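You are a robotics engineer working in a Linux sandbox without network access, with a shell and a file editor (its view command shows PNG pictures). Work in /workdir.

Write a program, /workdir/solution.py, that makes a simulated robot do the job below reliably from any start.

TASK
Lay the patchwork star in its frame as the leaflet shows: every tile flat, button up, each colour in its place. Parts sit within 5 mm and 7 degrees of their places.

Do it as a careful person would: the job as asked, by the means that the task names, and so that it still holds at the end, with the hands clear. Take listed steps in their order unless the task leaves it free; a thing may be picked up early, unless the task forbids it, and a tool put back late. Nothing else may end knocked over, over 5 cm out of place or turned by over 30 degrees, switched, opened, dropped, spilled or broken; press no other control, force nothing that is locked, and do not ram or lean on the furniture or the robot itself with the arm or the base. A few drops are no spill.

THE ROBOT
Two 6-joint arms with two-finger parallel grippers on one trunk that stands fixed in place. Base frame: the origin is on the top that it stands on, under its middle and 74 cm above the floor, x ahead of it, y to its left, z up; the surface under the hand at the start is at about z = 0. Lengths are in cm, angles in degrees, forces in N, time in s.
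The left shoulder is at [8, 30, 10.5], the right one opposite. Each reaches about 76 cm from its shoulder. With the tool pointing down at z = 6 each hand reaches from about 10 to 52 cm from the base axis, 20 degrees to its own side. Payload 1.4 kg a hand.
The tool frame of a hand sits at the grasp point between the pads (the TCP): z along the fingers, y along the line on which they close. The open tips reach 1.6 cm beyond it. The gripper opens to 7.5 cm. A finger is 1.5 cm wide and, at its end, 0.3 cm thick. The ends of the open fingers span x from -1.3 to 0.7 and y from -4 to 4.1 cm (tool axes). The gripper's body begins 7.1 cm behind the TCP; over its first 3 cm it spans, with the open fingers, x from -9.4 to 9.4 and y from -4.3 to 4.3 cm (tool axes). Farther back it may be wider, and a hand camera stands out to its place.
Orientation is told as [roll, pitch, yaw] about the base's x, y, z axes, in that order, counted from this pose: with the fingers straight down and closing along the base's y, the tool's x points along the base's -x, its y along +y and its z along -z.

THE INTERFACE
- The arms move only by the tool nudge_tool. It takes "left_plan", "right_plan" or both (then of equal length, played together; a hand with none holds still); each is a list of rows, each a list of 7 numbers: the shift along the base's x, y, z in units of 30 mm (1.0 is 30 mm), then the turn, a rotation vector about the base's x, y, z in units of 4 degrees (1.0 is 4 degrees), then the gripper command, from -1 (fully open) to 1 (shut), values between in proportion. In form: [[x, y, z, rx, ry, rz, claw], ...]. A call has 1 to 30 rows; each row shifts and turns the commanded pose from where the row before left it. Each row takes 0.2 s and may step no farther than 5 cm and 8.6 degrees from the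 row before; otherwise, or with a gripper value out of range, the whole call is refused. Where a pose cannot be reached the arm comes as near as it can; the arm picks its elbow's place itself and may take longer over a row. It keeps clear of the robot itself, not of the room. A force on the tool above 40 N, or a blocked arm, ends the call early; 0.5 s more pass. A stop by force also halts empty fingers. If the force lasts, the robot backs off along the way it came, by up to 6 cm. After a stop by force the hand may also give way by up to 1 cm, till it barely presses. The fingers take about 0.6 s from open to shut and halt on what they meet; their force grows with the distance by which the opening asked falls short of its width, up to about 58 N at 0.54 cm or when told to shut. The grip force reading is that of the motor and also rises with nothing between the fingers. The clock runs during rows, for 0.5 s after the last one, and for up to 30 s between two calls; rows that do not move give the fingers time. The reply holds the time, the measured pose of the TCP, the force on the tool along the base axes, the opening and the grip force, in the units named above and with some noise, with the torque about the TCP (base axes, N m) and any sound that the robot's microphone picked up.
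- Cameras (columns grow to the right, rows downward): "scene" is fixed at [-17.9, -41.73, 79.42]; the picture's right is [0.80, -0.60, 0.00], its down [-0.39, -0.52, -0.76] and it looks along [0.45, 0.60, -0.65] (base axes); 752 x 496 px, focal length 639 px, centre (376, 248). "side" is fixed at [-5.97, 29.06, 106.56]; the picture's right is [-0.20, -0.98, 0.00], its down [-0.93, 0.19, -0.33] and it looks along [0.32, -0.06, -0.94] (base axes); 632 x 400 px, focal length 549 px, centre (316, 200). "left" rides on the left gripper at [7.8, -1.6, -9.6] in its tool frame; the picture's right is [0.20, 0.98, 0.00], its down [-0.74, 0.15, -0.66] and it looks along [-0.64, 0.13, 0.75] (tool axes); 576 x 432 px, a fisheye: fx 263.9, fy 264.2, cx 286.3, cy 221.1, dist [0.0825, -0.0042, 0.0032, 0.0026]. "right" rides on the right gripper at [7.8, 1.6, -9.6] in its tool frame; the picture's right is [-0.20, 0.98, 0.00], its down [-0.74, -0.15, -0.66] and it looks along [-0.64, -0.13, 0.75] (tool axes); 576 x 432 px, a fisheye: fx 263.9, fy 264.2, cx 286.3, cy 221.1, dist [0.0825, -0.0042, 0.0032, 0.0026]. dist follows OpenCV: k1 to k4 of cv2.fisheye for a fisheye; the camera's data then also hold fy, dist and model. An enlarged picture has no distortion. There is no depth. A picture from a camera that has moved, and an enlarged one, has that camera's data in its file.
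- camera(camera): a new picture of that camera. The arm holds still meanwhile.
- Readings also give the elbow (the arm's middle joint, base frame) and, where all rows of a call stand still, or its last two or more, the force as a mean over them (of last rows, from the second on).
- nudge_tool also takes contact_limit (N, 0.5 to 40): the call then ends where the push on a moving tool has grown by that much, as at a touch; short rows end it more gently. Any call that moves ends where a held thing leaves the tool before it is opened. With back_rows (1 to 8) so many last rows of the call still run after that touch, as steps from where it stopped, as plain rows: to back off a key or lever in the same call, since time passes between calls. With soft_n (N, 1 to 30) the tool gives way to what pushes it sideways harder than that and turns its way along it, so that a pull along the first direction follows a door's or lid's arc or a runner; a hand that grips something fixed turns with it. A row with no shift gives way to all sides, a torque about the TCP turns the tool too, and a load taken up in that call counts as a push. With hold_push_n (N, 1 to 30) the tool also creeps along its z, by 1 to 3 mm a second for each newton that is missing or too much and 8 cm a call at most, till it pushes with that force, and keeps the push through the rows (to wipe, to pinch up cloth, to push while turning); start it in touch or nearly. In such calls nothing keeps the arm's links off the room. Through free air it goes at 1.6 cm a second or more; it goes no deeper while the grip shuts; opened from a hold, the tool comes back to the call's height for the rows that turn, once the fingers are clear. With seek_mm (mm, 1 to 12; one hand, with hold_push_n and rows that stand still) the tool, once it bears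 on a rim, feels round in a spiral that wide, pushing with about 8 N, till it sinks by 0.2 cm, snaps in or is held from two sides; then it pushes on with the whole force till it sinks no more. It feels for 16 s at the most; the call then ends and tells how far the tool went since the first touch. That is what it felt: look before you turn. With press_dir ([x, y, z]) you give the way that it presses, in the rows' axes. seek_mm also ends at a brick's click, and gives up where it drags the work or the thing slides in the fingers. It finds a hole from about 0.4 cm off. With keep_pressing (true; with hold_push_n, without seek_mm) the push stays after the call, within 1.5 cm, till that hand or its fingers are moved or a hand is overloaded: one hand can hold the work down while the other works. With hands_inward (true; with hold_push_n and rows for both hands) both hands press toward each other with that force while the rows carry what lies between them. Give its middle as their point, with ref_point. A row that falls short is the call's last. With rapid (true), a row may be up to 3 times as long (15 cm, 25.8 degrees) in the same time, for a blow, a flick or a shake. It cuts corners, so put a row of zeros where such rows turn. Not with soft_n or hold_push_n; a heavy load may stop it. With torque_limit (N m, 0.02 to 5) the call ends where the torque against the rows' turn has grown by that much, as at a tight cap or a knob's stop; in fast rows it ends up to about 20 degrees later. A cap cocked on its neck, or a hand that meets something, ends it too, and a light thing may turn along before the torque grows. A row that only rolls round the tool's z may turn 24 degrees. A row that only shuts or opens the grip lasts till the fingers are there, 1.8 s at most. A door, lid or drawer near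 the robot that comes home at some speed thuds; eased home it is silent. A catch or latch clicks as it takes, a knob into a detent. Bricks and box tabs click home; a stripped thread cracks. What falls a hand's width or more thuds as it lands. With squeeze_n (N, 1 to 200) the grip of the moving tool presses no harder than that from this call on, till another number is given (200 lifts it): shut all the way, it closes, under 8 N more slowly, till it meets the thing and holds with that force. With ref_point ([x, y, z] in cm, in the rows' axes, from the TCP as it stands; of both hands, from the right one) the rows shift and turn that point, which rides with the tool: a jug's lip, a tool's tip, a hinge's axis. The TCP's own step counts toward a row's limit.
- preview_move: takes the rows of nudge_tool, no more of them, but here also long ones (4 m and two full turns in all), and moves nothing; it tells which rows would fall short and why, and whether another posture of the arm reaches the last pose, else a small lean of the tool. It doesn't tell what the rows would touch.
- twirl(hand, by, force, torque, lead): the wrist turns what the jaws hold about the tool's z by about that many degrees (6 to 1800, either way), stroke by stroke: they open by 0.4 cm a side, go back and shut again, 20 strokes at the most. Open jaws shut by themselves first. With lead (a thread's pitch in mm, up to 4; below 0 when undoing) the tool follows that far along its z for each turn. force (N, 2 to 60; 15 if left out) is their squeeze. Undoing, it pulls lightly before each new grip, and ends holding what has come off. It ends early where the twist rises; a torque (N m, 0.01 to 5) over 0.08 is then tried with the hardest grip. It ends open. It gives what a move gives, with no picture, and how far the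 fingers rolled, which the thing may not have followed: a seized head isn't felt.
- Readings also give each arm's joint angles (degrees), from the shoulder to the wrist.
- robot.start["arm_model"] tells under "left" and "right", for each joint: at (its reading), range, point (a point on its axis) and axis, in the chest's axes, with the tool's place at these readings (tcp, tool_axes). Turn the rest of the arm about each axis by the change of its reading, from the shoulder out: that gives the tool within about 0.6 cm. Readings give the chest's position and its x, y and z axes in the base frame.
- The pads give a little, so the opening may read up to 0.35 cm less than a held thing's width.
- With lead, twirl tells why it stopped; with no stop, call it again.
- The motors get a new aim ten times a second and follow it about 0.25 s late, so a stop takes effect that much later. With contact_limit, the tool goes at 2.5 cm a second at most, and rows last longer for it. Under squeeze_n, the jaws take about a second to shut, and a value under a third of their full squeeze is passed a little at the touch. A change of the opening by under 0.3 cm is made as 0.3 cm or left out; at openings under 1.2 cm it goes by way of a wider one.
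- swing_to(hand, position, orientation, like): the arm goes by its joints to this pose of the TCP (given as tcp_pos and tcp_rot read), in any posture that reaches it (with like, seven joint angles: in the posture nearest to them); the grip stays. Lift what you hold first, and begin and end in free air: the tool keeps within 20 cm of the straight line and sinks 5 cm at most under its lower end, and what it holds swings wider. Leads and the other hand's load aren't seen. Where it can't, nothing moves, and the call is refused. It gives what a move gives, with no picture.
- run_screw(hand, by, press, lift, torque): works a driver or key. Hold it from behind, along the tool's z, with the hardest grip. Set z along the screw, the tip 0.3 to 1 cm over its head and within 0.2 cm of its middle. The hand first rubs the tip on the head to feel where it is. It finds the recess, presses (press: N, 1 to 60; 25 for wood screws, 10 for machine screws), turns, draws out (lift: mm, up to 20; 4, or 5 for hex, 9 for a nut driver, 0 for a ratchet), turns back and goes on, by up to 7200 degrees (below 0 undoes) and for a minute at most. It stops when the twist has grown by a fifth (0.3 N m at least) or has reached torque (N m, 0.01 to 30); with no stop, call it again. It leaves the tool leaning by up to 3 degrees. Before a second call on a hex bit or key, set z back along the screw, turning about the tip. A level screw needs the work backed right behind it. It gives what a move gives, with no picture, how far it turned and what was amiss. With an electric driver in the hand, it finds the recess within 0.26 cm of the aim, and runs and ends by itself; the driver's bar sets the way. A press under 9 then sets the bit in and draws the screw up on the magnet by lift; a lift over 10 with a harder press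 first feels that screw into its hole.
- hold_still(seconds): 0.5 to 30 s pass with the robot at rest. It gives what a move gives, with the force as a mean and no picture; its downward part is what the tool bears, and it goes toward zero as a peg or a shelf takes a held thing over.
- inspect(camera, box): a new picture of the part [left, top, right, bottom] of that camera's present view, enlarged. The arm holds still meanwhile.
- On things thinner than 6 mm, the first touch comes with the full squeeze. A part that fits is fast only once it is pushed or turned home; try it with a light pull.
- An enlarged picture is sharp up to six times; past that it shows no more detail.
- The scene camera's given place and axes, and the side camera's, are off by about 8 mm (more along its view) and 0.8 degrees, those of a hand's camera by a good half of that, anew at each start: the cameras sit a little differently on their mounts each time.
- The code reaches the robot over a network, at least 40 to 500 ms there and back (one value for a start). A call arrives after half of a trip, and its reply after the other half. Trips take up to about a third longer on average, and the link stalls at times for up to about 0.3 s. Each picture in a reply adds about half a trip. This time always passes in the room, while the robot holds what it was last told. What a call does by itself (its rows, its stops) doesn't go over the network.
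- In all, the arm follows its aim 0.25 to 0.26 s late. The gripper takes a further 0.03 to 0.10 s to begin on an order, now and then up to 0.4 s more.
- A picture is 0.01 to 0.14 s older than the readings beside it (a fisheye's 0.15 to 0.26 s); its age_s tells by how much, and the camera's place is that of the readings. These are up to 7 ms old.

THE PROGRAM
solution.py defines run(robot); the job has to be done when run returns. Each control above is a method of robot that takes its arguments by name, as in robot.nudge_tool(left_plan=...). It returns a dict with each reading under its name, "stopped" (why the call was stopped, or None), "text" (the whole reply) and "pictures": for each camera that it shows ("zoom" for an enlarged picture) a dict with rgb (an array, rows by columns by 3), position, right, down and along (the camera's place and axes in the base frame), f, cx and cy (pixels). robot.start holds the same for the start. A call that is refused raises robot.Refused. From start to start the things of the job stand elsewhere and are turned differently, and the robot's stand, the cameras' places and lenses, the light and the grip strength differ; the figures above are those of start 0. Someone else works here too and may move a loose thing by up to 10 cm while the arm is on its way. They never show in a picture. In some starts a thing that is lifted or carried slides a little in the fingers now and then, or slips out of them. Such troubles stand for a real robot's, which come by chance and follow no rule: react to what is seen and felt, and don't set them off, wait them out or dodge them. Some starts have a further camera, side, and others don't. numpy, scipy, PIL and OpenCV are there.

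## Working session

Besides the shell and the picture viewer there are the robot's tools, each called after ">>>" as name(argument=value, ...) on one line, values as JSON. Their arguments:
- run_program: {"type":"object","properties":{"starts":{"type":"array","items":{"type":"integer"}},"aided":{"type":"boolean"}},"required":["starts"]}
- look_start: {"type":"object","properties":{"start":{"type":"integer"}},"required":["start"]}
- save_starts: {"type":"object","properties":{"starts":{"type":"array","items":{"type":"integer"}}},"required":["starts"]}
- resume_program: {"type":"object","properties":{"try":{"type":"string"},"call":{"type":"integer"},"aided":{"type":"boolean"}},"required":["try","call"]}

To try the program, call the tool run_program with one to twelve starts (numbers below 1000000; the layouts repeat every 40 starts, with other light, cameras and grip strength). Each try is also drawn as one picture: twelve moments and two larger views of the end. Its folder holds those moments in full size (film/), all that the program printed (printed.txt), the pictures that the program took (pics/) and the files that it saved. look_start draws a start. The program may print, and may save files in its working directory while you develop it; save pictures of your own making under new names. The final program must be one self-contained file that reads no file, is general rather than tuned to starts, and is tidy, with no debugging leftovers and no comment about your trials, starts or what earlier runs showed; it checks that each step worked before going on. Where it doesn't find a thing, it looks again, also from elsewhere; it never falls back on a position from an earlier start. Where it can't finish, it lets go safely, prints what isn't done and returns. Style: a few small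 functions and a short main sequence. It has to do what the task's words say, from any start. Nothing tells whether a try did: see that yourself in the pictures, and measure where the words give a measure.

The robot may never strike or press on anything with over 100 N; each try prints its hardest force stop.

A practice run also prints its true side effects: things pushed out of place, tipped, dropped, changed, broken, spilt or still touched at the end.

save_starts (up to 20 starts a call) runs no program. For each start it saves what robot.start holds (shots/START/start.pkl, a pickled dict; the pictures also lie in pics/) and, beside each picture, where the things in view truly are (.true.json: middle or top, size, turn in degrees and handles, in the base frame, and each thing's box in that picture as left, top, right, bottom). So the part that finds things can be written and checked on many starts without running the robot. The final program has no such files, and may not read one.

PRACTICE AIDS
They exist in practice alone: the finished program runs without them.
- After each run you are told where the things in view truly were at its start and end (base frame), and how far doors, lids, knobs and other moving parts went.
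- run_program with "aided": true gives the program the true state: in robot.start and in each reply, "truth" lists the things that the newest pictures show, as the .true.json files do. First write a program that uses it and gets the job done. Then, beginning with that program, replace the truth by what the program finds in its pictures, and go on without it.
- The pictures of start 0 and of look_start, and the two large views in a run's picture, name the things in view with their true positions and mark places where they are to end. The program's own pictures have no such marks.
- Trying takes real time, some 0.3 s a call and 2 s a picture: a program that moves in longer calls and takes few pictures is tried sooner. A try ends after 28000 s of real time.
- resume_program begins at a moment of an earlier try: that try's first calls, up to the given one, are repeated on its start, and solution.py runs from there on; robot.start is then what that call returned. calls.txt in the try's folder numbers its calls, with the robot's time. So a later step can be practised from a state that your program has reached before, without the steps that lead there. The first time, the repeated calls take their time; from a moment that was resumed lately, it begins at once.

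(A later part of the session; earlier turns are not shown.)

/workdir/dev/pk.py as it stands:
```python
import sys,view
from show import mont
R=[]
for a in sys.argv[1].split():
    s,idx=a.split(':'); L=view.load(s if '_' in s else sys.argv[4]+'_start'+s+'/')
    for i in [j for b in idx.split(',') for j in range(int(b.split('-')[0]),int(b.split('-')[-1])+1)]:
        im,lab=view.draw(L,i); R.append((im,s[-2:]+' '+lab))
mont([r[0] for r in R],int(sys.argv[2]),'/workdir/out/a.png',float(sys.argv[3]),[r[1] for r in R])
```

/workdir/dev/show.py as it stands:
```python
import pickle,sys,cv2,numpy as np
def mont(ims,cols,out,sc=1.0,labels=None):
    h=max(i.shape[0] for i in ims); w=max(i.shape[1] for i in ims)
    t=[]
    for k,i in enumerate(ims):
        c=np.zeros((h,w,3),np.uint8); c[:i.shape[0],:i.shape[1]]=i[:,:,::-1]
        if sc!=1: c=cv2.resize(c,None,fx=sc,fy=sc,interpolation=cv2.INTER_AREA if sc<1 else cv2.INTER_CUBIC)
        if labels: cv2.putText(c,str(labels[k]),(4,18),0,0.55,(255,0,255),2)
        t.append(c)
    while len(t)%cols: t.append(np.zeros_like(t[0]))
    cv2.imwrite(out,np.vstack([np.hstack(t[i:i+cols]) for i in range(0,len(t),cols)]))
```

>>> run_program(starts=[62,47,80,51,74,21,26,19,23,30,39,55], aided=true)

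```text
start 62: the program ran to its end; ended at 1877 s after 1007 calls; force stops 0; side effects: none; picture: runs/016_start62/film.png
truly, at the start (base frame, cm): patchwork frame middle [29.6, -6.2, 1.0], turned -96.0 degrees; pink centre tile middle [43.0, 20.0, 1.7], turned -87.0 degrees; red point tile middle [24.7, -26.4, 1.7], turned -177.0 degrees; red point tile middle [31.9, -41.6, 1.7], turned -94.0 degrees; red point tile middle [39.1, -34.0, 1.7], turned 2.0 degrees; red point tile middle [46.3, -26.4, 1.7], turned 88.0 degrees; blue point tile middle [24.7, -34.0, 1.7], turned -87.0 degrees; blue point tile middle [31.9, -26.4, 1.7], turned -4.0 degrees; blue point tile middle [39.1, -41.6, 1.7], turned 92.0 degrees; blue point tile middle [46.3, -34.0, 1.7], turned 178.0 degrees; white triangle tile middle [23.1, 35.3, 1.2], turned 169.0 degrees; white triangle tile middle [28.7, 12.7, 1.7], turned 2.0 degrees; white triangle tile middle [32.5, 26.0, 1.7], turned -88.0 degrees; white triangle tile middle [11.3, 14.3, 1.2], turned 155.0 degrees; yellow corner tile middle [14.9, -30.2, 1.2], turned 67.0 degrees; yellow corner tile middle [31.9, -34.0, 1.7], turned -94.0 degrees
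truly, at the end (base frame, cm): patchwork frame middle [29.6, -6.3, 1.0], turned -96.0 degrees; pink centre tile middle [29.8, -6.2, 2.4], turned -96.0 degrees; red point tile middle [36.7, -4.6, 2.4], turned -96.0 degrees; red point tile middle [27.9, 0.8, 2.4], turned -6.0 degrees; red point tile middle [22.6, -7.9, 2.4], turned 84.0 degrees; red point tile middle [31.3, -13.3, 2.4], turned 174.0 degrees; blue point tile middle [36.1, -9.3, 2.4], turned -6.0 degrees; blue point tile middle [32.7, 0.3, 2.4], turned 84.0 degrees; blue point tile middle [23.1, -3.3, 2.4], turned 175.0 degrees; blue point tile middle [26.6, -12.8, 2.4], turned -96.0 degrees; white triangle tile middle [30.3, 0.5, 2.4], turned 174.0 degrees; white triangle tile middle [28.9, -13.0, 2.4], turned -6.0 degrees; white triangle tile middle [22.8, -5.6, 2.4], turned -96.0 degrees; white triangle tile middle [36.4, -6.9, 2.4], turned 84.0 degrees; yellow corner tile middle [23.5, 1.2, 2.4], turned -96.0 degrees; yellow corner tile middle [22.1, -12.3, 2.4], turned -6.0 degrees
[131 p36 t244] TROUBLE the right arm was held up (stopped in row 27 (right hand): the arm was blocked (arm nea
[185 p48 t334] TROUBLE the right arm was held up (None)
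[378 p86 t678] TROUBLE the frame is not to be seen
[556 p132 t1007] TROUBLE the frame is not to be seen
[607 p144 t1106] TROUBLE the frame is not to be seen
[657 p156 t1203] TROUBLE the frame is not to be seen
[707 p168 t1301] TROUBLE the frame is not to be seen
[756 p179 t1399] TROUBLE the frame is not to be seen
The star is laid.
real 3376 cpu 131 sim 1876.9 {'preview_move': (185, 203), 'nudge_tool': (578, 2384), 'camera': (115, 313), 'inspect': (127, 335), 'swing_to': (2, 2)} from 05:28:07

start 47: the program ran to its end; ended at 986 s after 622 calls; force stops 0; side effects: none; picture: runs/016_start47/film.png
truly, at the start (base frame, cm): patchwork frame middle [28.2, 28.6, 1.0], turned -97.0 degrees; pink centre tile middle [38.0, 55.0, 1.7], turned -87.0 degrees; red point tile middle [19.7, 8.6, 1.7], turned -177.0 degrees; red point tile middle [26.9, -6.6, 1.7], turned -94.0 degrees; red point tile middle [34.1, 1.0, 1.7], turned 2.0 degrees; red point tile middle [41.3, 8.6, 1.7], turned 88.0 degrees; blue point tile middle [19.7, 1.0, 1.7], turned -87.0 degrees; blue point tile middle [26.9, 8.6, 1.7], turned -4.0 degrees; blue point tile middle [34.1, -6.6, 1.7], turned 92.0 degrees; blue point tile middle [41.3, 1.0, 1.7], turned 178.0 degrees; white triangle tile middle [6.5, 55.3, 1.2], turned -149.0 degrees; white triangle tile middle [8.8, 46.9, 1.2], turned 173.0 degrees; white triangle tile middle [23.1, 61.1, 1.7], turned 170.0 degrees; white triangle tile middle [24.1, 50.6, 1.7], turned 137.0 degrees; yellow corner tile middle [2.4, 10.1, 1.2], turned -21.0 degrees; yellow corner tile middle [26.9, 1.0, 1.7], turned -94.0 degrees
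truly, at the end (base frame, cm): patchwork frame middle [28.0, 28.3, 1.0], turned -97.0 degrees; pink centre tile middle [28.0, 28.3, 2.4], turned -97.0 degrees; red point tile middle [35.0, 29.9, 2.4], turned -97.0 degrees; red point tile middle [26.4, 35.4, 2.4], turned -7.0 degrees; red point tile middle [20.9, 26.8, 2.4], turned 83.0 degrees; red point tile middle [29.5, 21.3, 2.4], turned 173.0 degrees; blue point tile middle [34.5, 25.2, 2.4], turned -7.0 degrees; blue point tile middle [31.1, 34.8, 2.4], turned 83.0 degrees; blue point tile middle [24.8, 21.8, 2.4], turned -97.0 degrees; blue point tile middle [21.4, 31.3, 2.4], turned 173.0 degrees; white triangle tile middle [21.2, 29.0, 2.4], turned -97.0 degrees; white triangle tile middle [27.3, 21.6, 2.4], turned -7.0 degrees; white triangle tile middle [28.9, 35.1, 2.4], turned 173.0 degrees; white triangle tile middle [34.7, 27.5, 2.4], turned 83.0 degrees; yellow corner tile middle [22.0, 35.9, 2.4], turned -97.0 degrees; yellow corner tile middle [20.4, 22.4, 2.4], turned -7.0 degrees
The star is laid.
real 1954 cpu 70 sim 985.7 {'preview_move': (91, 69), 'nudge_tool': (361, 1357), 'camera': (89, 233), 'inspect': (81, 210)} from 05:27:05

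start 80: the program ran to its end; ended at 1119 s after 788 calls; force stops 0; side effects: none; picture: runs/016_start80/film.png
truly, at the start (base frame, cm): patchwork frame middle [28.8, 23.3, 1.0], turned -177.0 degrees; pink centre tile middle [43.0, 50.0, 1.7], turned -87.0 degrees; red point tile middle [24.7, 3.6, 1.7], turned -177.0 degrees; red point tile middle [31.9, -11.6, 1.7], turned -94.0 degrees; red point tile middle [39.1, -4.0, 1.7], turned 2.0 degrees; red point tile middle [46.3, 3.6, 1.7], turned 88.0 degrees; blue point tile middle [24.7, -4.0, 1.7], turned -87.0 degrees; blue point tile middle [31.9, 3.6, 1.7], turned -4.0 degrees; blue point tile middle [39.1, -11.6, 1.7], turned 92.0 degrees; blue point tile middle [46.3, -4.0, 1.7], turned 178.0 degrees; white triangle tile middle [12.0, 56.2, 1.2], turned -19.0 degrees; white triangle tile middle [11.9, 41.4, 1.2], turned 179.0 degrees; white triangle tile middle [32.5, 56.0, 1.7], turned -88.0 degrees; white triangle tile middle [32.5, 44.0, 1.7], turned -92.0 degrees; yellow corner tile middle [24.7, -11.6, 1.7], turned -87.0 degrees; yellow corner tile middle [31.9, -4.0, 1.7], turned -94.0 degrees
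truly, at the end (base frame, cm): patchwork frame middle [28.6, 23.2, 1.0], turned -177.0 degrees; pink centre tile middle [28.7, 23.4, 2.4], turned -86.0 degrees; red point tile middle [31.4, 16.6, 2.4], turned -177.0 degrees; red point tile middle [25.8, 29.9, 2.4], turned 3.0 degrees; red point tile middle [35.3, 25.9, 2.4], turned -87.0 degrees; red point tile middle [21.9, 20.5, 2.4], turned 94.0 degrees; blue point tile middle [35.5, 21.4, 2.4], turned 3.0 degrees; blue point tile middle [30.6, 30.2, 2.4], turned 93.0 degrees; blue point tile middle [21.6, 25.0, 2.4], turned -177.0 degrees; blue point tile middle [26.9, 16.3, 2.4], turned -87.0 degrees; white triangle tile middle [21.8, 22.8, 2.4], turned -87.0 degrees; white triangle tile middle [29.1, 16.4, 2.4], turned 3.0 degrees; white triangle tile middle [35.4, 23.6, 2.4], turned 93.0 degrees; white triangle tile middle [28.3, 30.0, 2.4], turned -177.0 degrees; yellow corner tile middle [35.0, 30.4, 2.4], turned 3.0 degrees; yellow corner tile middle [21.4, 29.6, 2.4], turned 93.0 degrees
[481 p112 t665] STRUCK ('white', 0) 0.91 0.68 [-0.1  -0.32  0.    0.    0.   -0.45]
[514 p120 t707] TROUBLE the fingers do not get to the red tile
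The star is laid.
real 2164 cpu 70 sim 1119.0 {'preview_move': (148, 89), 'nudge_tool': (453, 1554), 'camera': (91, 217), 'inspect': (96, 224)} from 05:27:05

start 51: the program ran to its end; ended at 1048 s after 700 calls; force stops 0; side effects: none; picture: runs/016_start51/film.png
truly, at the start (base frame, cm): patchwork frame middle [33.5, -2.2, 1.0], turned -96.0 degrees; pink centre tile middle [43.0, 25.0, 1.7], turned -87.0 degrees; red point tile middle [24.7, -21.4, 1.7], turned -177.0 degrees; red point tile middle [31.9, -36.6, 1.7], turned -94.0 degrees; red point tile middle [39.1, -29.0, 1.7], turned 2.0 degrees; red point tile middle [46.3, -21.4, 1.7], turned 88.0 degrees; blue point tile middle [24.7, -29.0, 1.7], turned -87.0 degrees; blue point tile middle [31.9, -21.4, 1.7], turned -4.0 degrees; blue point tile middle [39.1, -36.6, 1.7], turned 92.0 degrees; blue point tile middle [46.3, -29.0, 1.7], turned 178.0 degrees; white triangle tile middle [17.1, 29.6, 1.2], turned -78.0 degrees; white triangle tile middle [13.7, 15.6, 1.2], turned -80.0 degrees; white triangle tile middle [32.4, 34.0, 1.7], turned -71.0 degrees; white triangle tile middle [32.5, 19.0, 1.7], turned -92.0 degrees; yellow corner tile middle [11.7, -18.3, 1.2], turned 140.0 degrees; yellow corner tile middle [31.9, -29.0, 1.7], turned -94.0 degrees
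truly, at the end (base frame, cm): patchwork frame middle [33.2, -2.4, 1.0], turned -96.0 degrees; pink centre tile middle [33.1, -2.5, 2.4], turned -96.0 degrees; red point tile middle [40.2, -0.7, 2.4], turned -96.0 degrees; red point tile middle [31.5, 4.6, 2.4], turned -6.0 degrees; red point tile middle [26.2, -3.9, 2.4], turned 84.0 degrees; red point tile middle [34.8, -9.4, 2.4], turned 174.0 degrees; blue point tile middle [39.7, -5.5, 2.4], turned -6.0 degrees; blue point tile middle [36.3, 4.1, 2.4], turned 84.0 degrees; blue point tile middle [26.6, 0.6, 2.4], turned 174.0 degrees; blue point tile middle [30.1, -9.0, 2.4], turned -96.0 degrees; white triangle tile middle [40.0, -3.1, 2.4], turned 84.0 degrees; white triangle tile middle [32.6, -9.2, 2.4], turned -6.0 degrees; white triangle tile middle [33.7, 4.4, 2.4], turned 174.0 degrees; white triangle tile middle [26.4, -1.7, 2.4], turned -96.0 degrees; yellow corner tile middle [25.7, -8.5, 2.4], turned 174.0 degrees; yellow corner tile middle [27.1, 5.1, 2.4], turned -6.0 degrees
[245 p68 t360] TROUBLE the left arm was held up (None)
The star is laid.
real 2120 cpu 68 sim 1047.8 {'preview_move': (105, 65), 'nudge_tool': (414, 1520), 'camera': (86, 212), 'inspect': (94, 237), 'swing_to': (1, 0)} from 05:27:05

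start 74: the program ran to its end; ended at 1324 s after 661 calls; force stops 0; side effects: none; picture: runs/016_start74/film.png
truly, at the start (base frame, cm): patchwork frame middle [33.1, -16.5, 1.0], turned -87.0 degrees; pink centre tile middle [43.0, 10.0, 1.7], turned -87.0 degrees; red point tile middle [24.7, -36.4, 1.7], turned -177.0 degrees; red point tile middle [31.9, -51.6, 1.7], turned -94.0 degrees; red point tile middle [39.1, -44.0, 1.7], turned 2.0 degrees; red point tile middle [46.3, -36.4, 1.7], turned 88.0 degrees; blue point tile middle [24.7, -44.0, 1.7], turned -87.0 degrees; blue point tile middle [31.9, -36.4, 1.7], turned -4.0 degrees; blue point tile middle [39.1, -51.6, 1.7], turned 92.0 degrees; blue point tile middle [46.3, -44.0, 1.7], turned 178.0 degrees; white triangle tile middle [12.3, 13.4, 1.2], turned -146.0 degrees; white triangle tile middle [10.9, -0.6, 1.2], turned -44.0 degrees; white triangle tile middle [27.4, 16.6, 1.7], turned -157.0 degrees; white triangle tile middle [26.0, 1.6, 1.7], turned -19.0 degrees; yellow corner tile middle [24.7, -51.6, 1.7], turned -87.0 degrees; yellow corner tile middle [31.9, -44.0, 1.7], turned -94.0 degrees
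truly, at the end (base frame, cm): patchwork frame middle [33.0, -16.5, 1.0], turned -86.0 degrees; pink centre tile middle [33.0, -16.6, 2.4], turned -177.0 degrees; red point tile middle [39.6, -13.7, 2.4], turned -86.0 degrees; red point tile middle [30.2, -9.8, 2.4], turned 3.0 degrees; red point tile middle [26.3, -19.2, 2.4], turned 94.0 degrees; red point tile middle [35.6, -23.2, 2.4], turned -176.0 degrees; blue point tile middle [39.9, -18.3, 2.4], turned 4.0 degrees; blue point tile middle [34.9, -9.5, 2.4], turned 93.0 degrees; blue point tile middle [26.0, -14.6, 2.4], turned -177.0 degrees; blue point tile middle [31.0, -23.5, 2.4], turned -86.0 degrees; white triangle tile middle [39.8, -15.9, 2.4], turned 94.0 degrees; white triangle tile middle [26.2, -16.8, 2.4], turned -86.0 degrees; white triangle tile middle [32.4, -9.7, 2.4], turned -177.0 degrees; white triangle tile middle [33.3, -23.3, 2.4], turned 4.0 degrees; yellow corner tile middle [25.8, -10.1, 2.4], turned 3.0 degrees; yellow corner tile middle [26.6, -23.7, 2.4], turned -87.0 degrees
[610 p162 t1216] TROUBLE the right arm was held up (stopped in row 7 (right hand): the held thing left the too
The star is laid.
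real 2407 cpu 67 sim 1323.9 {'preview_move': (103, 125), 'nudge_tool': (386, 1670), 'camera': (84, 262), 'inspect': (87, 269), 'swing_to': (1, 1)} from 05:28:09

start 21: the program ran to its end; ended at 1404 s after 867 calls; force stops 0; side effects: none; picture: runs/016_start21/film.png
truly, at the start (base frame, cm): patchwork frame middle [34.0, 22.6, 1.0], turned 90.0 degrees; pink centre tile middle [43.0, 50.0, 1.7], turned -87.0 degrees; red point tile middle [24.7, 3.6, 1.7], turned -177.0 degrees; red point tile middle [31.9, -11.6, 1.7], turned -94.0 degrees; red point tile middle [39.1, -4.0, 1.7], turned 2.0 degrees; red point tile middle [46.3, 3.6, 1.7], turned 88.0 degrees; blue point tile middle [24.7, -4.0, 1.7], turned -87.0 degrees; blue point tile middle [31.9, 3.6, 1.7], turned -4.0 degrees; blue point tile middle [39.1, -11.6, 1.7], turned 92.0 degrees; blue point tile middle [46.3, -4.0, 1.7], turned 178.0 degrees; white triangle tile middle [14.6, 54.8, 1.2], turned -141.0 degrees; white triangle tile middle [25.0, 44.0, 1.7], turned -94.0 degrees; white triangle tile middle [32.5, 56.0, 1.7], turned -88.0 degrees; white triangle tile middle [35.1, 39.4, 1.7], turned 153.0 degrees; yellow corner tile middle [8.1, 6.6, 1.2], turned -164.0 degrees; yellow corner tile middle [31.9, -4.0, 1.7], turned -94.0 degrees
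truly, at the end (base frame, cm): patchwork frame middle [34.0, 22.6, 1.0], turned 90.0 degrees; pink centre tile middle [34.0, 22.6, 2.4], turned 180.0 degrees; red point tile middle [36.3, 15.7, 2.4], turned -179.0 degrees; red point tile middle [31.7, 29.4, 2.4], turned -1.0 degrees; red point tile middle [40.8, 24.8, 2.4], turned -90.0 degrees; red point tile middle [27.2, 20.2, 2.4], turned 90.0 degrees; blue point tile middle [31.6, 15.8, 2.4], turned -90.0 degrees; blue point tile middle [40.8, 20.2, 2.4], turned 0.0 degrees; blue point tile middle [27.2, 24.9, 2.4], turned -180.0 degrees; blue point tile middle [36.3, 29.4, 2.4], turned 90.0 degrees; white triangle tile middle [40.8, 22.4, 2.4], turned 90.0 degrees; white triangle tile middle [27.2, 22.5, 2.4], turned -90.0 degrees; white triangle tile middle [34.0, 29.4, 2.4], turned 180.0 degrees; white triangle tile middle [33.9, 15.7, 2.4], turned 0.0 degrees; yellow corner tile middle [27.2, 29.4, 2.4], turned -90.0 degrees; yellow corner tile middle [40.8, 15.7, 2.4], turned -90.0 degrees
[54 p13 t111] TROUBLE the frame is not to be seen
[123 p27 t231] TROUBLE the frame is not to be seen
[622 p163 t979] TROUBLE the blue tile is no longer where it lay
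The star is laid.
real 2676 cpu 113 sim 1404.3 {'preview_move': (162, 135), 'nudge_tool': (489, 1922), 'camera': (119, 282), 'inspect': (97, 219)} from 05:28:25

start 26: the program ran to its end; ended at 1164 s after 725 calls; force stops 0; side effects: none; picture: runs/016_start26/film.png
truly, at the start (base frame, cm): patchwork frame middle [29.7, 12.6, 1.0], turned -88.0 degrees; pink centre tile middle [43.0, 40.0, 1.7], turned -87.0 degrees; red point tile middle [24.7, -6.4, 1.7], turned -177.0 degrees; red point tile middle [31.9, -21.6, 1.7], turned -94.0 degrees; red point tile middle [39.1, -14.0, 1.7], turned 2.0 degrees; red point tile middle [46.3, -6.4, 1.7], turned 88.0 degrees; blue point tile middle [24.7, -14.0, 1.7], turned -87.0 degrees; blue point tile middle [31.9, -6.4, 1.7], turned -4.0 degrees; blue point tile middle [39.1, -21.6, 1.7], turned 92.0 degrees; blue point tile middle [46.3, -14.0, 1.7], turned 178.0 degrees; white triangle tile middle [11.3, 46.8, 1.2], turned 0.0 degrees; white triangle tile middle [25.0, 34.0, 1.7], turned -94.0 degrees; white triangle tile middle [31.0, 47.9, 1.7], turned -135.0 degrees; white triangle tile middle [32.5, 34.0, 1.7], turned -92.0 degrees; yellow corner tile middle [10.0, -3.2, 1.2], turned -141.0 degrees; yellow corner tile middle [31.9, -14.0, 1.7], turned -94.0 degrees
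truly, at the end (base frame, cm): patchwork frame middle [29.4, 12.6, 1.0], turned -88.0 degrees; pink centre tile middle [29.5, 12.7, 2.4], turned -178.0 degrees; red point tile middle [36.1, 15.1, 2.4], turned -88.0 degrees; red point tile middle [26.8, 19.3, 2.4], turned 2.0 degrees; red point tile middle [22.8, 9.9, 2.6], turned 92.0 degrees; red point tile middle [32.0, 5.8, 2.4], turned -178.0 degrees; blue point tile middle [31.6, 19.5, 2.4], turned 92.0 degrees; blue point tile middle [36.4, 10.5, 2.4], turned 2.0 degrees; blue point tile middle [22.5, 14.6, 2.4], turned -178.0 degrees; blue point tile middle [27.3, 5.7, 2.4], turned -88.0 degrees; white triangle tile middle [29.7, 5.8, 2.4], turned 2.0 degrees; white triangle tile middle [29.3, 19.4, 2.4], turned -178.0 degrees; white triangle tile middle [36.2, 12.9, 2.4], turned 92.0 degrees; white triangle tile middle [22.6, 12.3, 2.4], turned -88.0 degrees; yellow corner tile middle [36.0, 19.7, 2.4], turned -88.0 degrees; yellow corner tile middle [36.5, 6.0, 2.4], turned -88.0 degrees
[387 p106 t623] TROUBLE the fingers do not get to the red tile
The star is laid.
real 2300 cpu 67 sim 1163.5 {'preview_move': (102, 78), 'nudge_tool': (434, 1628), 'camera': (91, 246), 'inspect': (98, 269)} from 05:27:35

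start 19: the program ran to its end; ended at 1129 s after 711 calls; force stops 0; side effects: none; picture: runs/016_start19/film.png
truly, at the start (base frame, cm): patchwork frame middle [30.5, -8.0, 1.0], turned -91.0 degrees; pink centre tile middle [43.0, 20.0, 1.7], turned -87.0 degrees; red point tile middle [24.7, -26.4, 1.7], turned -177.0 degrees; red point tile middle [31.9, -41.6, 1.7], turned -94.0 degrees; red point tile middle [39.1, -34.0, 1.7], turned 2.0 degrees; red point tile middle [46.3, -26.4, 1.7], turned 88.0 degrees; blue point tile middle [24.7, -34.0, 1.7], turned -87.0 degrees; blue point tile middle [31.9, -26.4, 1.7], turned -4.0 degrees; blue point tile middle [39.1, -41.6, 1.7], turned 92.0 degrees; blue point tile middle [46.3, -34.0, 1.7], turned 178.0 degrees; white triangle tile middle [14.9, 22.1, 1.2], turned -111.0 degrees; white triangle tile middle [9.9, 7.4, 1.2], turned 105.0 degrees; white triangle tile middle [27.5, 24.6, 1.7], turned 145.0 degrees; white triangle tile middle [32.5, 14.0, 1.7], turned -92.0 degrees; yellow corner tile middle [24.7, -41.6, 1.7], turned -87.0 degrees; yellow corner tile middle [31.9, -34.0, 1.7], turned -94.0 degrees
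truly, at the end (base frame, cm): patchwork frame middle [30.2, -8.0, 1.0], turned -91.0 degrees; pink centre tile middle [30.2, -8.0, 2.4], turned -91.0 degrees; red point tile middle [37.1, -5.7, 2.4], turned -91.0 degrees; red point tile middle [28.0, -1.1, 2.4], turned 0.0 degrees; red point tile middle [23.3, -10.2, 2.4], turned 89.0 degrees; red point tile middle [32.2, -14.9, 2.4], turned 180.0 degrees; blue point tile middle [37.0, -10.5, 2.4], turned -1.0 degrees; blue point tile middle [32.6, -1.2, 2.4], turned 89.0 degrees; blue point tile middle [23.4, -5.6, 2.4], turned 178.0 degrees; blue point tile middle [27.7, -14.8, 2.4], turned -91.0 degrees; white triangle tile middle [30.4, -1.2, 2.4], turned 179.0 degrees; white triangle tile middle [29.9, -14.8, 2.4], turned -1.0 degrees; white triangle tile middle [37.0, -8.2, 2.4], turned 89.0 degrees; white triangle tile middle [23.4, -8.0, 2.4], turned -91.0 degrees; yellow corner tile middle [23.3, -14.7, 2.4], turned -1.0 degrees; yellow corner tile middle [23.5, -1.0, 2.4], turned -1.0 degrees
[314 p88 t483] TROUBLE the frame is not to be seen
[547 p147 t852] TROUBLE the blue tile is not held by its button
[650 p174 t1017] TROUBLE the frame is not to be seen
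The star is laid.
real 2208 cpu 75 sim 1129.2 {'preview_move': (110, 83), 'nudge_tool': (417, 1563), 'camera': (95, 250), 'inspect': (89, 218)} from 05:27:05

start 23: the program ran to its end; ended at 1631 s after 992 calls; force stops 0; side effects: none; picture: runs/016_start23/film.png
truly, at the start (base frame, cm): patchwork frame middle [29.6, 7.8, 1.0], turned -82.0 degrees; pink centre tile middle [43.0, 35.0, 1.7], turned -87.0 degrees; red point tile middle [24.7, -11.4, 1.7], turned -177.0 degrees; red point tile middle [31.9, -26.6, 1.7], turned -94.0 degrees; red point tile middle [39.1, -19.0, 1.7], turned 2.0 degrees; red point tile middle [46.3, -11.4, 1.7], turned 88.0 degrees; blue point tile middle [24.7, -19.0, 1.7], turned -87.0 degrees; blue point tile middle [31.9, -11.4, 1.7], turned -4.0 degrees; blue point tile middle [39.1, -26.6, 1.7], turned 92.0 degrees; blue point tile middle [46.3, -19.0, 1.7], turned 178.0 degrees; white triangle tile middle [13.2, 38.4, 1.2], turned 83.0 degrees; white triangle tile middle [25.0, 29.0, 1.7], turned -94.0 degrees; white triangle tile middle [32.5, 41.0, 1.7], turned -88.0 degrees; white triangle tile middle [32.5, 29.0, 1.7], turned -92.0 degrees; yellow corner tile middle [7.4, -12.8, 1.2], turned -84.0 degrees; yellow corner tile middle [31.9, -19.0, 1.7], turned -94.0 degrees
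truly, at the end (base frame, cm): patchwork frame middle [29.7, 7.7, 1.0], turned -83.0 degrees; pink centre tile middle [43.0, 35.0, 1.7], turned -87.0 degrees; red point tile middle [24.7, -11.4, 1.7], turned -177.0 degrees; red point tile middle [31.9, -26.6, 1.7], turned -94.0 degrees; red point tile middle [39.1, -19.0, 1.7], turned 2.0 degrees; red point tile middle [46.3, -11.4, 1.7], turned 88.0 degrees; blue point tile middle [24.7, -19.0, 1.7], turned -87.0 degrees; blue point tile middle [31.9, -11.4, 1.7], turned -4.0 degrees; blue point tile middle [39.1, -26.6, 1.7], turned 92.0 degrees; blue point tile middle [42.8, -16.6, 1.7], turned 174.0 degrees; white triangle tile middle [30.6, 1.0, 2.4], turned 8.0 degrees; white triangle tile middle [22.9, 6.9, 2.4], turned -83.0 degrees; white triangle tile middle [31.7, 41.1, 1.7], turned -91.0 degrees; white triangle tile middle [28.7, 14.4, 2.4], turned -173.0 degrees; yellow corner tile middle [35.6, 15.3, 2.4], turned 7.0 degrees; yellow corner tile middle [23.8, 0.1, 2.4], turned -83.0 degrees
[368 p92 t506] TROUBLE the frame is not to be seen
[418 p101 t596] TROUBLE the frame is not to be seen
[469 p110 t688] TROUBLE the frame is not to be seen
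[520 p119 t779] TROUBLE the frame is not to be seen
[572 p128 t874] TROUBLE the frame is not to be seen
[623 p137 t965] TROUBLE the frame is not to be seen
[674 p146 t1056] TROUBLE the frame is not to be seen
[723 p155 t1145] TROUBLE the frame is not to be seen
[773 p164 t1236] TROUBLE the frame is not to be seen
[823 p173 t1328] TROUBLE the frame is not to be seen
[872 p182 t1414] TROUBLE the frame is not to be seen
[926 p191 t1509] TROUBLE the frame is not to be seen
[976 p200 t1600] TROUBLE the frame is not to be seen
Not done: the frame is not to be seen. Still to be laid: ['white', 'red', 'red', 'red', 'red', 'blue', 'blue', 'blue', 'blue', 'pink']
real 2984 cpu 143 sim 1631.3 {'preview_move': (168, 111), 'nudge_tool': (625, 2244), 'camera': (103, 243), 'inspect': (96, 231)} from 05:27:37

start 30: the program ran to its end; ended at 920 s after 611 calls; force stops 0; side effects: none; picture: runs/016_start30/film.png
truly, at the start (base frame, cm): patchwork frame middle [28.7, -7.0, 1.0], turned 94.0 degrees; pink centre tile middle [38.0, 20.0, 1.7], turned -87.0 degrees; red point tile middle [19.7, -26.4, 1.7], turned -177.0 degrees; red point tile middle [26.9, -41.6, 1.7], turned -94.0 degrees; red point tile middle [34.1, -34.0, 1.7], turned 2.0 degrees; red point tile middle [41.3, -26.4, 1.7], turned 88.0 degrees; blue point tile middle [19.7, -34.0, 1.7], turned -87.0 degrees; blue point tile middle [26.9, -26.4, 1.7], turned -4.0 degrees; blue point tile middle [34.1, -41.6, 1.7], turned 92.0 degrees; blue point tile middle [41.3, -34.0, 1.7], turned 178.0 degrees; white triangle tile middle [20.0, 26.0, 1.7], turned -87.0 degrees; white triangle tile middle [6.8, 9.8, 1.2], turned 31.0 degrees; white triangle tile middle [27.5, 26.0, 1.7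], turned -88.0 degrees; white triangle tile middle [27.5, 14.0, 1.7], turned -92.0 degrees; yellow corner tile middle [19.7, -41.6, 1.7], turned -87.0 degrees; yellow corner tile middle [26.9, -34.0, 1.7], turned -94.0 degrees
truly, at the end (base frame, cm): patchwork frame middle [28.7, -7.0, 1.0], turned 94.0 degrees; pink centre tile middle [28.8, -6.9, 2.4], turned -86.0 degrees; red point tile middle [35.3, -4.2, 2.4], turned -86.0 degrees; red point tile middle [25.8, -0.4, 2.4], turned 4.0 degrees; red point tile middle [22.1, -9.9, 2.4], turned 94.0 degrees; red point tile middle [31.5, -13.7, 2.4], turned -175.0 degrees; blue point tile middle [35.7, -8.9, 2.4], turned 4.0 degrees; blue point tile middle [30.5, -0.1, 2.4], turned 94.0 degrees; blue point tile middle [21.7, -5.2, 2.4], turned -176.0 degrees; blue point tile middle [26.9, -14.0, 2.4], turned -86.0 degrees; white triangle tile middle [28.0, -0.2, 2.4], turned -176.0 degrees; white triangle tile middle [29.2, -13.8, 2.4], turned 4.0 degrees; white triangle tile middle [21.9, -7.5, 2.4], turned -86.0 degrees; white triangle tile middle [35.5, -6.6, 2.4], turned 95.0 degrees; yellow corner tile middle [36.0, -13.3, 2.4], turned 4.0 degrees; yellow corner tile middle [21.4, -0.8, 2.4], turned 4.0 degrees
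[493 p138 t745] STRUCK ('red', 3) 0.75 0.59 [-0.   -0.3   0.    0.    0.   -0.11]
The star is laid.
real 1889 cpu 62 sim 920.4 {'preview_move': (88, 59), 'nudge_tool': (352, 1296), 'camera': (84, 233), 'inspect': (87, 224)} from 05:27:37

start 39: the program ran to its end; ended at 1112 s after 734 calls; force stops 0; side effects: none; picture: runs/016_start39/film.png
truly, at the start (base frame, cm): patchwork frame middle [32.4, 22.2, 1.0], turned -91.0 degrees; pink centre tile middle [43.0, 50.0, 1.7], turned -87.0 degrees; red point tile middle [24.7, 3.6, 1.7], turned -177.0 degrees; red point tile middle [31.9, -11.6, 1.7], turned -94.0 degrees; red point tile middle [39.1, -4.0, 1.7], turned 2.0 degrees; red point tile middle [46.3, 3.6, 1.7], turned 88.0 degrees; blue point tile middle [24.7, -4.0, 1.7], turned -87.0 degrees; blue point tile middle [31.9, 3.6, 1.7], turned -4.0 degrees; blue point tile middle [39.1, -11.6, 1.7], turned 92.0 degrees; blue point tile middle [46.3, -4.0, 1.7], turned 178.0 degrees; white triangle tile middle [12.2, 57.9, 1.2], turned -53.0 degrees; white triangle tile middle [13.0, 44.8, 1.2], turned 8.0 degrees; white triangle tile middle [32.5, 56.0, 1.7], turned -88.0 degrees; white triangle tile middle [32.5, 44.0, 1.7], turned -92.0 degrees; yellow corner tile middle [11.4, -1.7, 1.2], turned -110.0 degrees; yellow corner tile middle [31.9, -4.0, 1.7], turned -94.0 degrees
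truly, at the end (base frame, cm): patchwork frame middle [32.2, 22.1, 1.0], turned -91.0 degrees; pink centre tile middle [32.3, 22.3, 2.4], turned -90.0 degrees; red point tile middle [34.5, 15.3, 2.4], turned 180.0 degrees; red point tile middle [29.9, 29.0, 2.4], turned -1.0 degrees; red point tile middle [39.0, 24.4, 2.4], turned -91.0 degrees; red point tile middle [25.4, 19.8, 2.4], turned 89.0 degrees; blue point tile middle [29.8, 15.4, 2.4], turned -90.0 degrees; blue point tile middle [39.0, 19.9, 2.4], turned 0.0 degrees; blue point tile middle [34.6, 29.0, 2.4], turned 89.0 degrees; blue point tile middle [25.4, 24.4, 2.4], turned 180.0 degrees; white triangle tile middle [32.3, 29.0, 2.4], turned 179.0 degrees; white triangle tile middle [32.1, 15.4, 2.4], turned 0.0 degrees; white triangle tile middle [39.0, 22.2, 2.4], turned 89.0 degrees; white triangle tile middle [25.4, 22.1, 2.4], turned -91.0 degrees; yellow corner tile middle [25.5, 29.0, 2.4], turned -1.0 degrees; yellow corner tile middle [38.9, 15.3, 2.4], turned -91.0 degrees
[591 p156 t888] TROUBLE the blue tile is not held by its button
The star is laid.
real 2264 cpu 76 sim 1111.7 {'preview_move': (108, 87), 'nudge_tool': (440, 1638), 'camera': (88, 226), 'inspect': (98, 229)} from 05:28:33

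start 55: the program ran to its end; ended at 1061 s after 661 calls; force stops 0; side effects: none; picture: runs/016_start55/film.png
truly, at the start (base frame, cm): patchwork frame middle [31.7, 3.3, 1.0], turned -87.0 degrees; pink centre tile middle [43.0, 30.0, 1.7], turned -87.0 degrees; red point tile middle [24.7, -16.4, 1.7], turned -177.0 degrees; red point tile middle [31.9, -31.6, 1.7], turned -94.0 degrees; red point tile middle [39.1, -24.0, 1.7], turned 2.0 degrees; red point tile middle [46.3, -16.4, 1.7], turned 88.0 degrees; blue point tile middle [24.7, -24.0, 1.7], turned -87.0 degrees; blue point tile middle [31.9, -16.4, 1.7], turned -4.0 degrees; blue point tile middle [39.1, -31.6, 1.7], turned 92.0 degrees; blue point tile middle [46.3, -24.0, 1.7], turned 178.0 degrees; white triangle tile middle [15.9, 34.5, 1.2], turned -65.0 degrees; white triangle tile middle [28.1, 25.1, 1.7], turned 117.0 degrees; white triangle tile middle [32.5, 36.0, 1.7], turned -88.0 degrees; white triangle tile middle [14.2, 20.6, 1.2], turned -70.0 degrees; yellow corner tile middle [9.4, -12.4, 1.2], turned 31.0 degrees; yellow corner tile middle [31.9, -24.0, 1.7], turned -94.0 degrees
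truly, at the end (base frame, cm): patchwork frame middle [31.5, 3.2, 1.0], turned -87.0 degrees; pink centre tile middle [31.6, 3.4, 2.4], turned -88.0 degrees; red point tile middle [34.0, -3.5, 2.4], turned -177.0 degrees; red point tile middle [38.2, 5.9, 2.4], turned -88.0 degrees; red point tile middle [28.8, 10.0, 2.4], turned 3.0 degrees; red point tile middle [24.8, 0.6, 2.4], turned 92.0 degrees; blue point tile middle [29.4, -3.7, 2.4], turned -87.0 degrees; blue point tile middle [38.4, 1.3, 2.4], turned 2.0 degrees; blue point tile middle [33.6, 10.2, 2.4], turned 93.0 degrees; blue point tile middle [24.6, 5.3, 2.4], turned -178.0 degrees; white triangle tile middle [31.7, -3.6, 2.4], turned 3.0 degrees; white triangle tile middle [38.3, 3.5, 2.4], turned 93.0 degrees; white triangle tile middle [31.1, 10.0, 2.4], turned -177.0 degrees; white triangle tile middle [24.7, 2.8, 2.4], turned -87.0 degrees; yellow corner tile middle [38.0, 10.4, 2.4], turned 93.0 degrees; yellow corner tile middle [25.0, -3.8, 2.4], turned -87.0 degrees
The star is laid.
real 2122 cpu 64 sim 1060.6 {'preview_move': (104, 89), 'nudge_tool': (373, 1462), 'camera': (88, 245), 'inspect': (96, 250)} from 05:27:35
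```

```bash
cd /workdir/dev; grep -B5 "TROUBLE the frame" ../runs/016_start23/log.txt | head -14 | cut -c1-150; for s in 62 21 19; do grep -B4 "TROUBLE the frame" ../runs/016_start$s/log.txt | head -11| cut -c1-150; done; timeout 250 python pk.py "23:92,101 62:86,132 21:13,27 19:88,174" 3 0.95 016
```

```text
[358 p89 t493] frame left [29.14  7.17 -0.01  0.    0.    7.39] 0.84 tilt [1.36 1.3 ]
[361 p90 t497] still 0.88
[361 p90 t497] frame left [29.27  7.12 -0.03  0.   -0.    7.59] 0.78 tilt [1.35 1.55]
[367 p91 t506] held [ 0.26  0.06 -2.67 -0.07 -0.28  0.8 ] 0.65
[368 p92 t506] still 0.87
[368 p92 t506] TROUBLE the frame is not to be seen
--
[406 p98 t580] frame left [29.16  7.19 -0.01  0.   -0.    7.31] 0.83 tilt [1.37 1.28]
[409 p99 t583] still 0.80
[409 p99 t583] frame left [29.3   7.1  -0.03  0.   -0.    7.45] 0.78 tilt [1.17 1.55]
[417 p100 t596] held [ 0.21  0.06 -2.66 -0.12 -0.23 -0.33] 0.66
[418 p101 t596] still 0.94
[418 p101 t596] TROUBLE the frame is not to be seen
--
[371 p84 t667] still 0.96
[371 p84 t667] frame right [29.74 -6.6  -0.17 -0.   -0.   -6.42] 0.71 tilt [-1.52 -2.16]
[377 p85 t678] held [  -0.24    0.02   -2.98  -18.65    7.79 -133.71] 0.72
[378 p86 t678] still 0.70
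[378 p86 t678] TROUBLE the frame is not to be seen
--
[548 p129 t996] frame right [29.65 -6.67  0.05 -0.   -0.   -6.51] 0.68 tilt [-1.3  -2.22]
[554 p130 t1007] held [   0.16   -0.     -2.82    0.23    0.17 -164.89] 0.54
[555 p131 t1007] still 0.35
[556 p132 t1007] held [   0.16   -0.     -2.82    0.1     0.2  -164.9 ] 0.54
[556 p132 t1007] TROUBLE the frame is not to be seen
[39 p10 t89] hover [ 39.57   3.74   0.55  -1.45   0.8  -88.41] 0.88 off 3.17 False
[45 p11 t98] pregrasp [ 39.37   3.75   0.55  -0.42   0.84 -89.02] 0.62 bias 0.04
[53 p12 t111] held [ -0.08   0.04  -2.98  -3.4    7.08 -59.98] 0.75
[54 p13 t111] still 0.61
[54 p13 t111] TROUBLE the frame is not to be seen
--
[114 p24 t219] pregrasp [ 39.51   3.62   0.42  -1.52   0.61 -89.18] 0.72 bias -0.01
[121 p25 t231] held [ -0.04   0.03  -2.65  -3.4    6.68 -59.73] 0.74
[122 p26 t231] still 0.56
[123 p27 t231] held [  0.01   0.05  -2.68  -3.68   6.34 -59.71] 0.70
[123 p27 t231] TROUBLE the frame is not to be seen
[309 p86 t477] held [ -0.06   0.02  -2.73  -6.28  14.44 -44.82] 0.72
[310 p87 t477] still 0.88
[310 p87 t477] frame left [30.03 -8.34  0.55  0.    0.   -0.27] 0.66 tilt [3.74 2.47]
[310 p87 t477] seat ('white', 3) [ 0.01 -0.05 -0.12  0.39  0.95 -0.07] 0.05 True
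[314 p88 t483] TROUBLE the frame is not to be seen
--
[645 p172 t1012] frame left [29.71 -8.43  0.51 -0.   -0.   -0.16] 0.76 tilt [3.5  2.96]
[645 p172 t1012] seat ('pink', 0) [ 0.42  0.01  0.3  -0.17 -5.72 -0.01] -0.00 False
[649 p173 t1017] held [ 0.1   0.06 -2.57  3.08  8.31 44.6 ] 0.70
[650 p174 t1017] still 0.83
[650 p174 t1017] TROUBLE the frame is not to be seen
```

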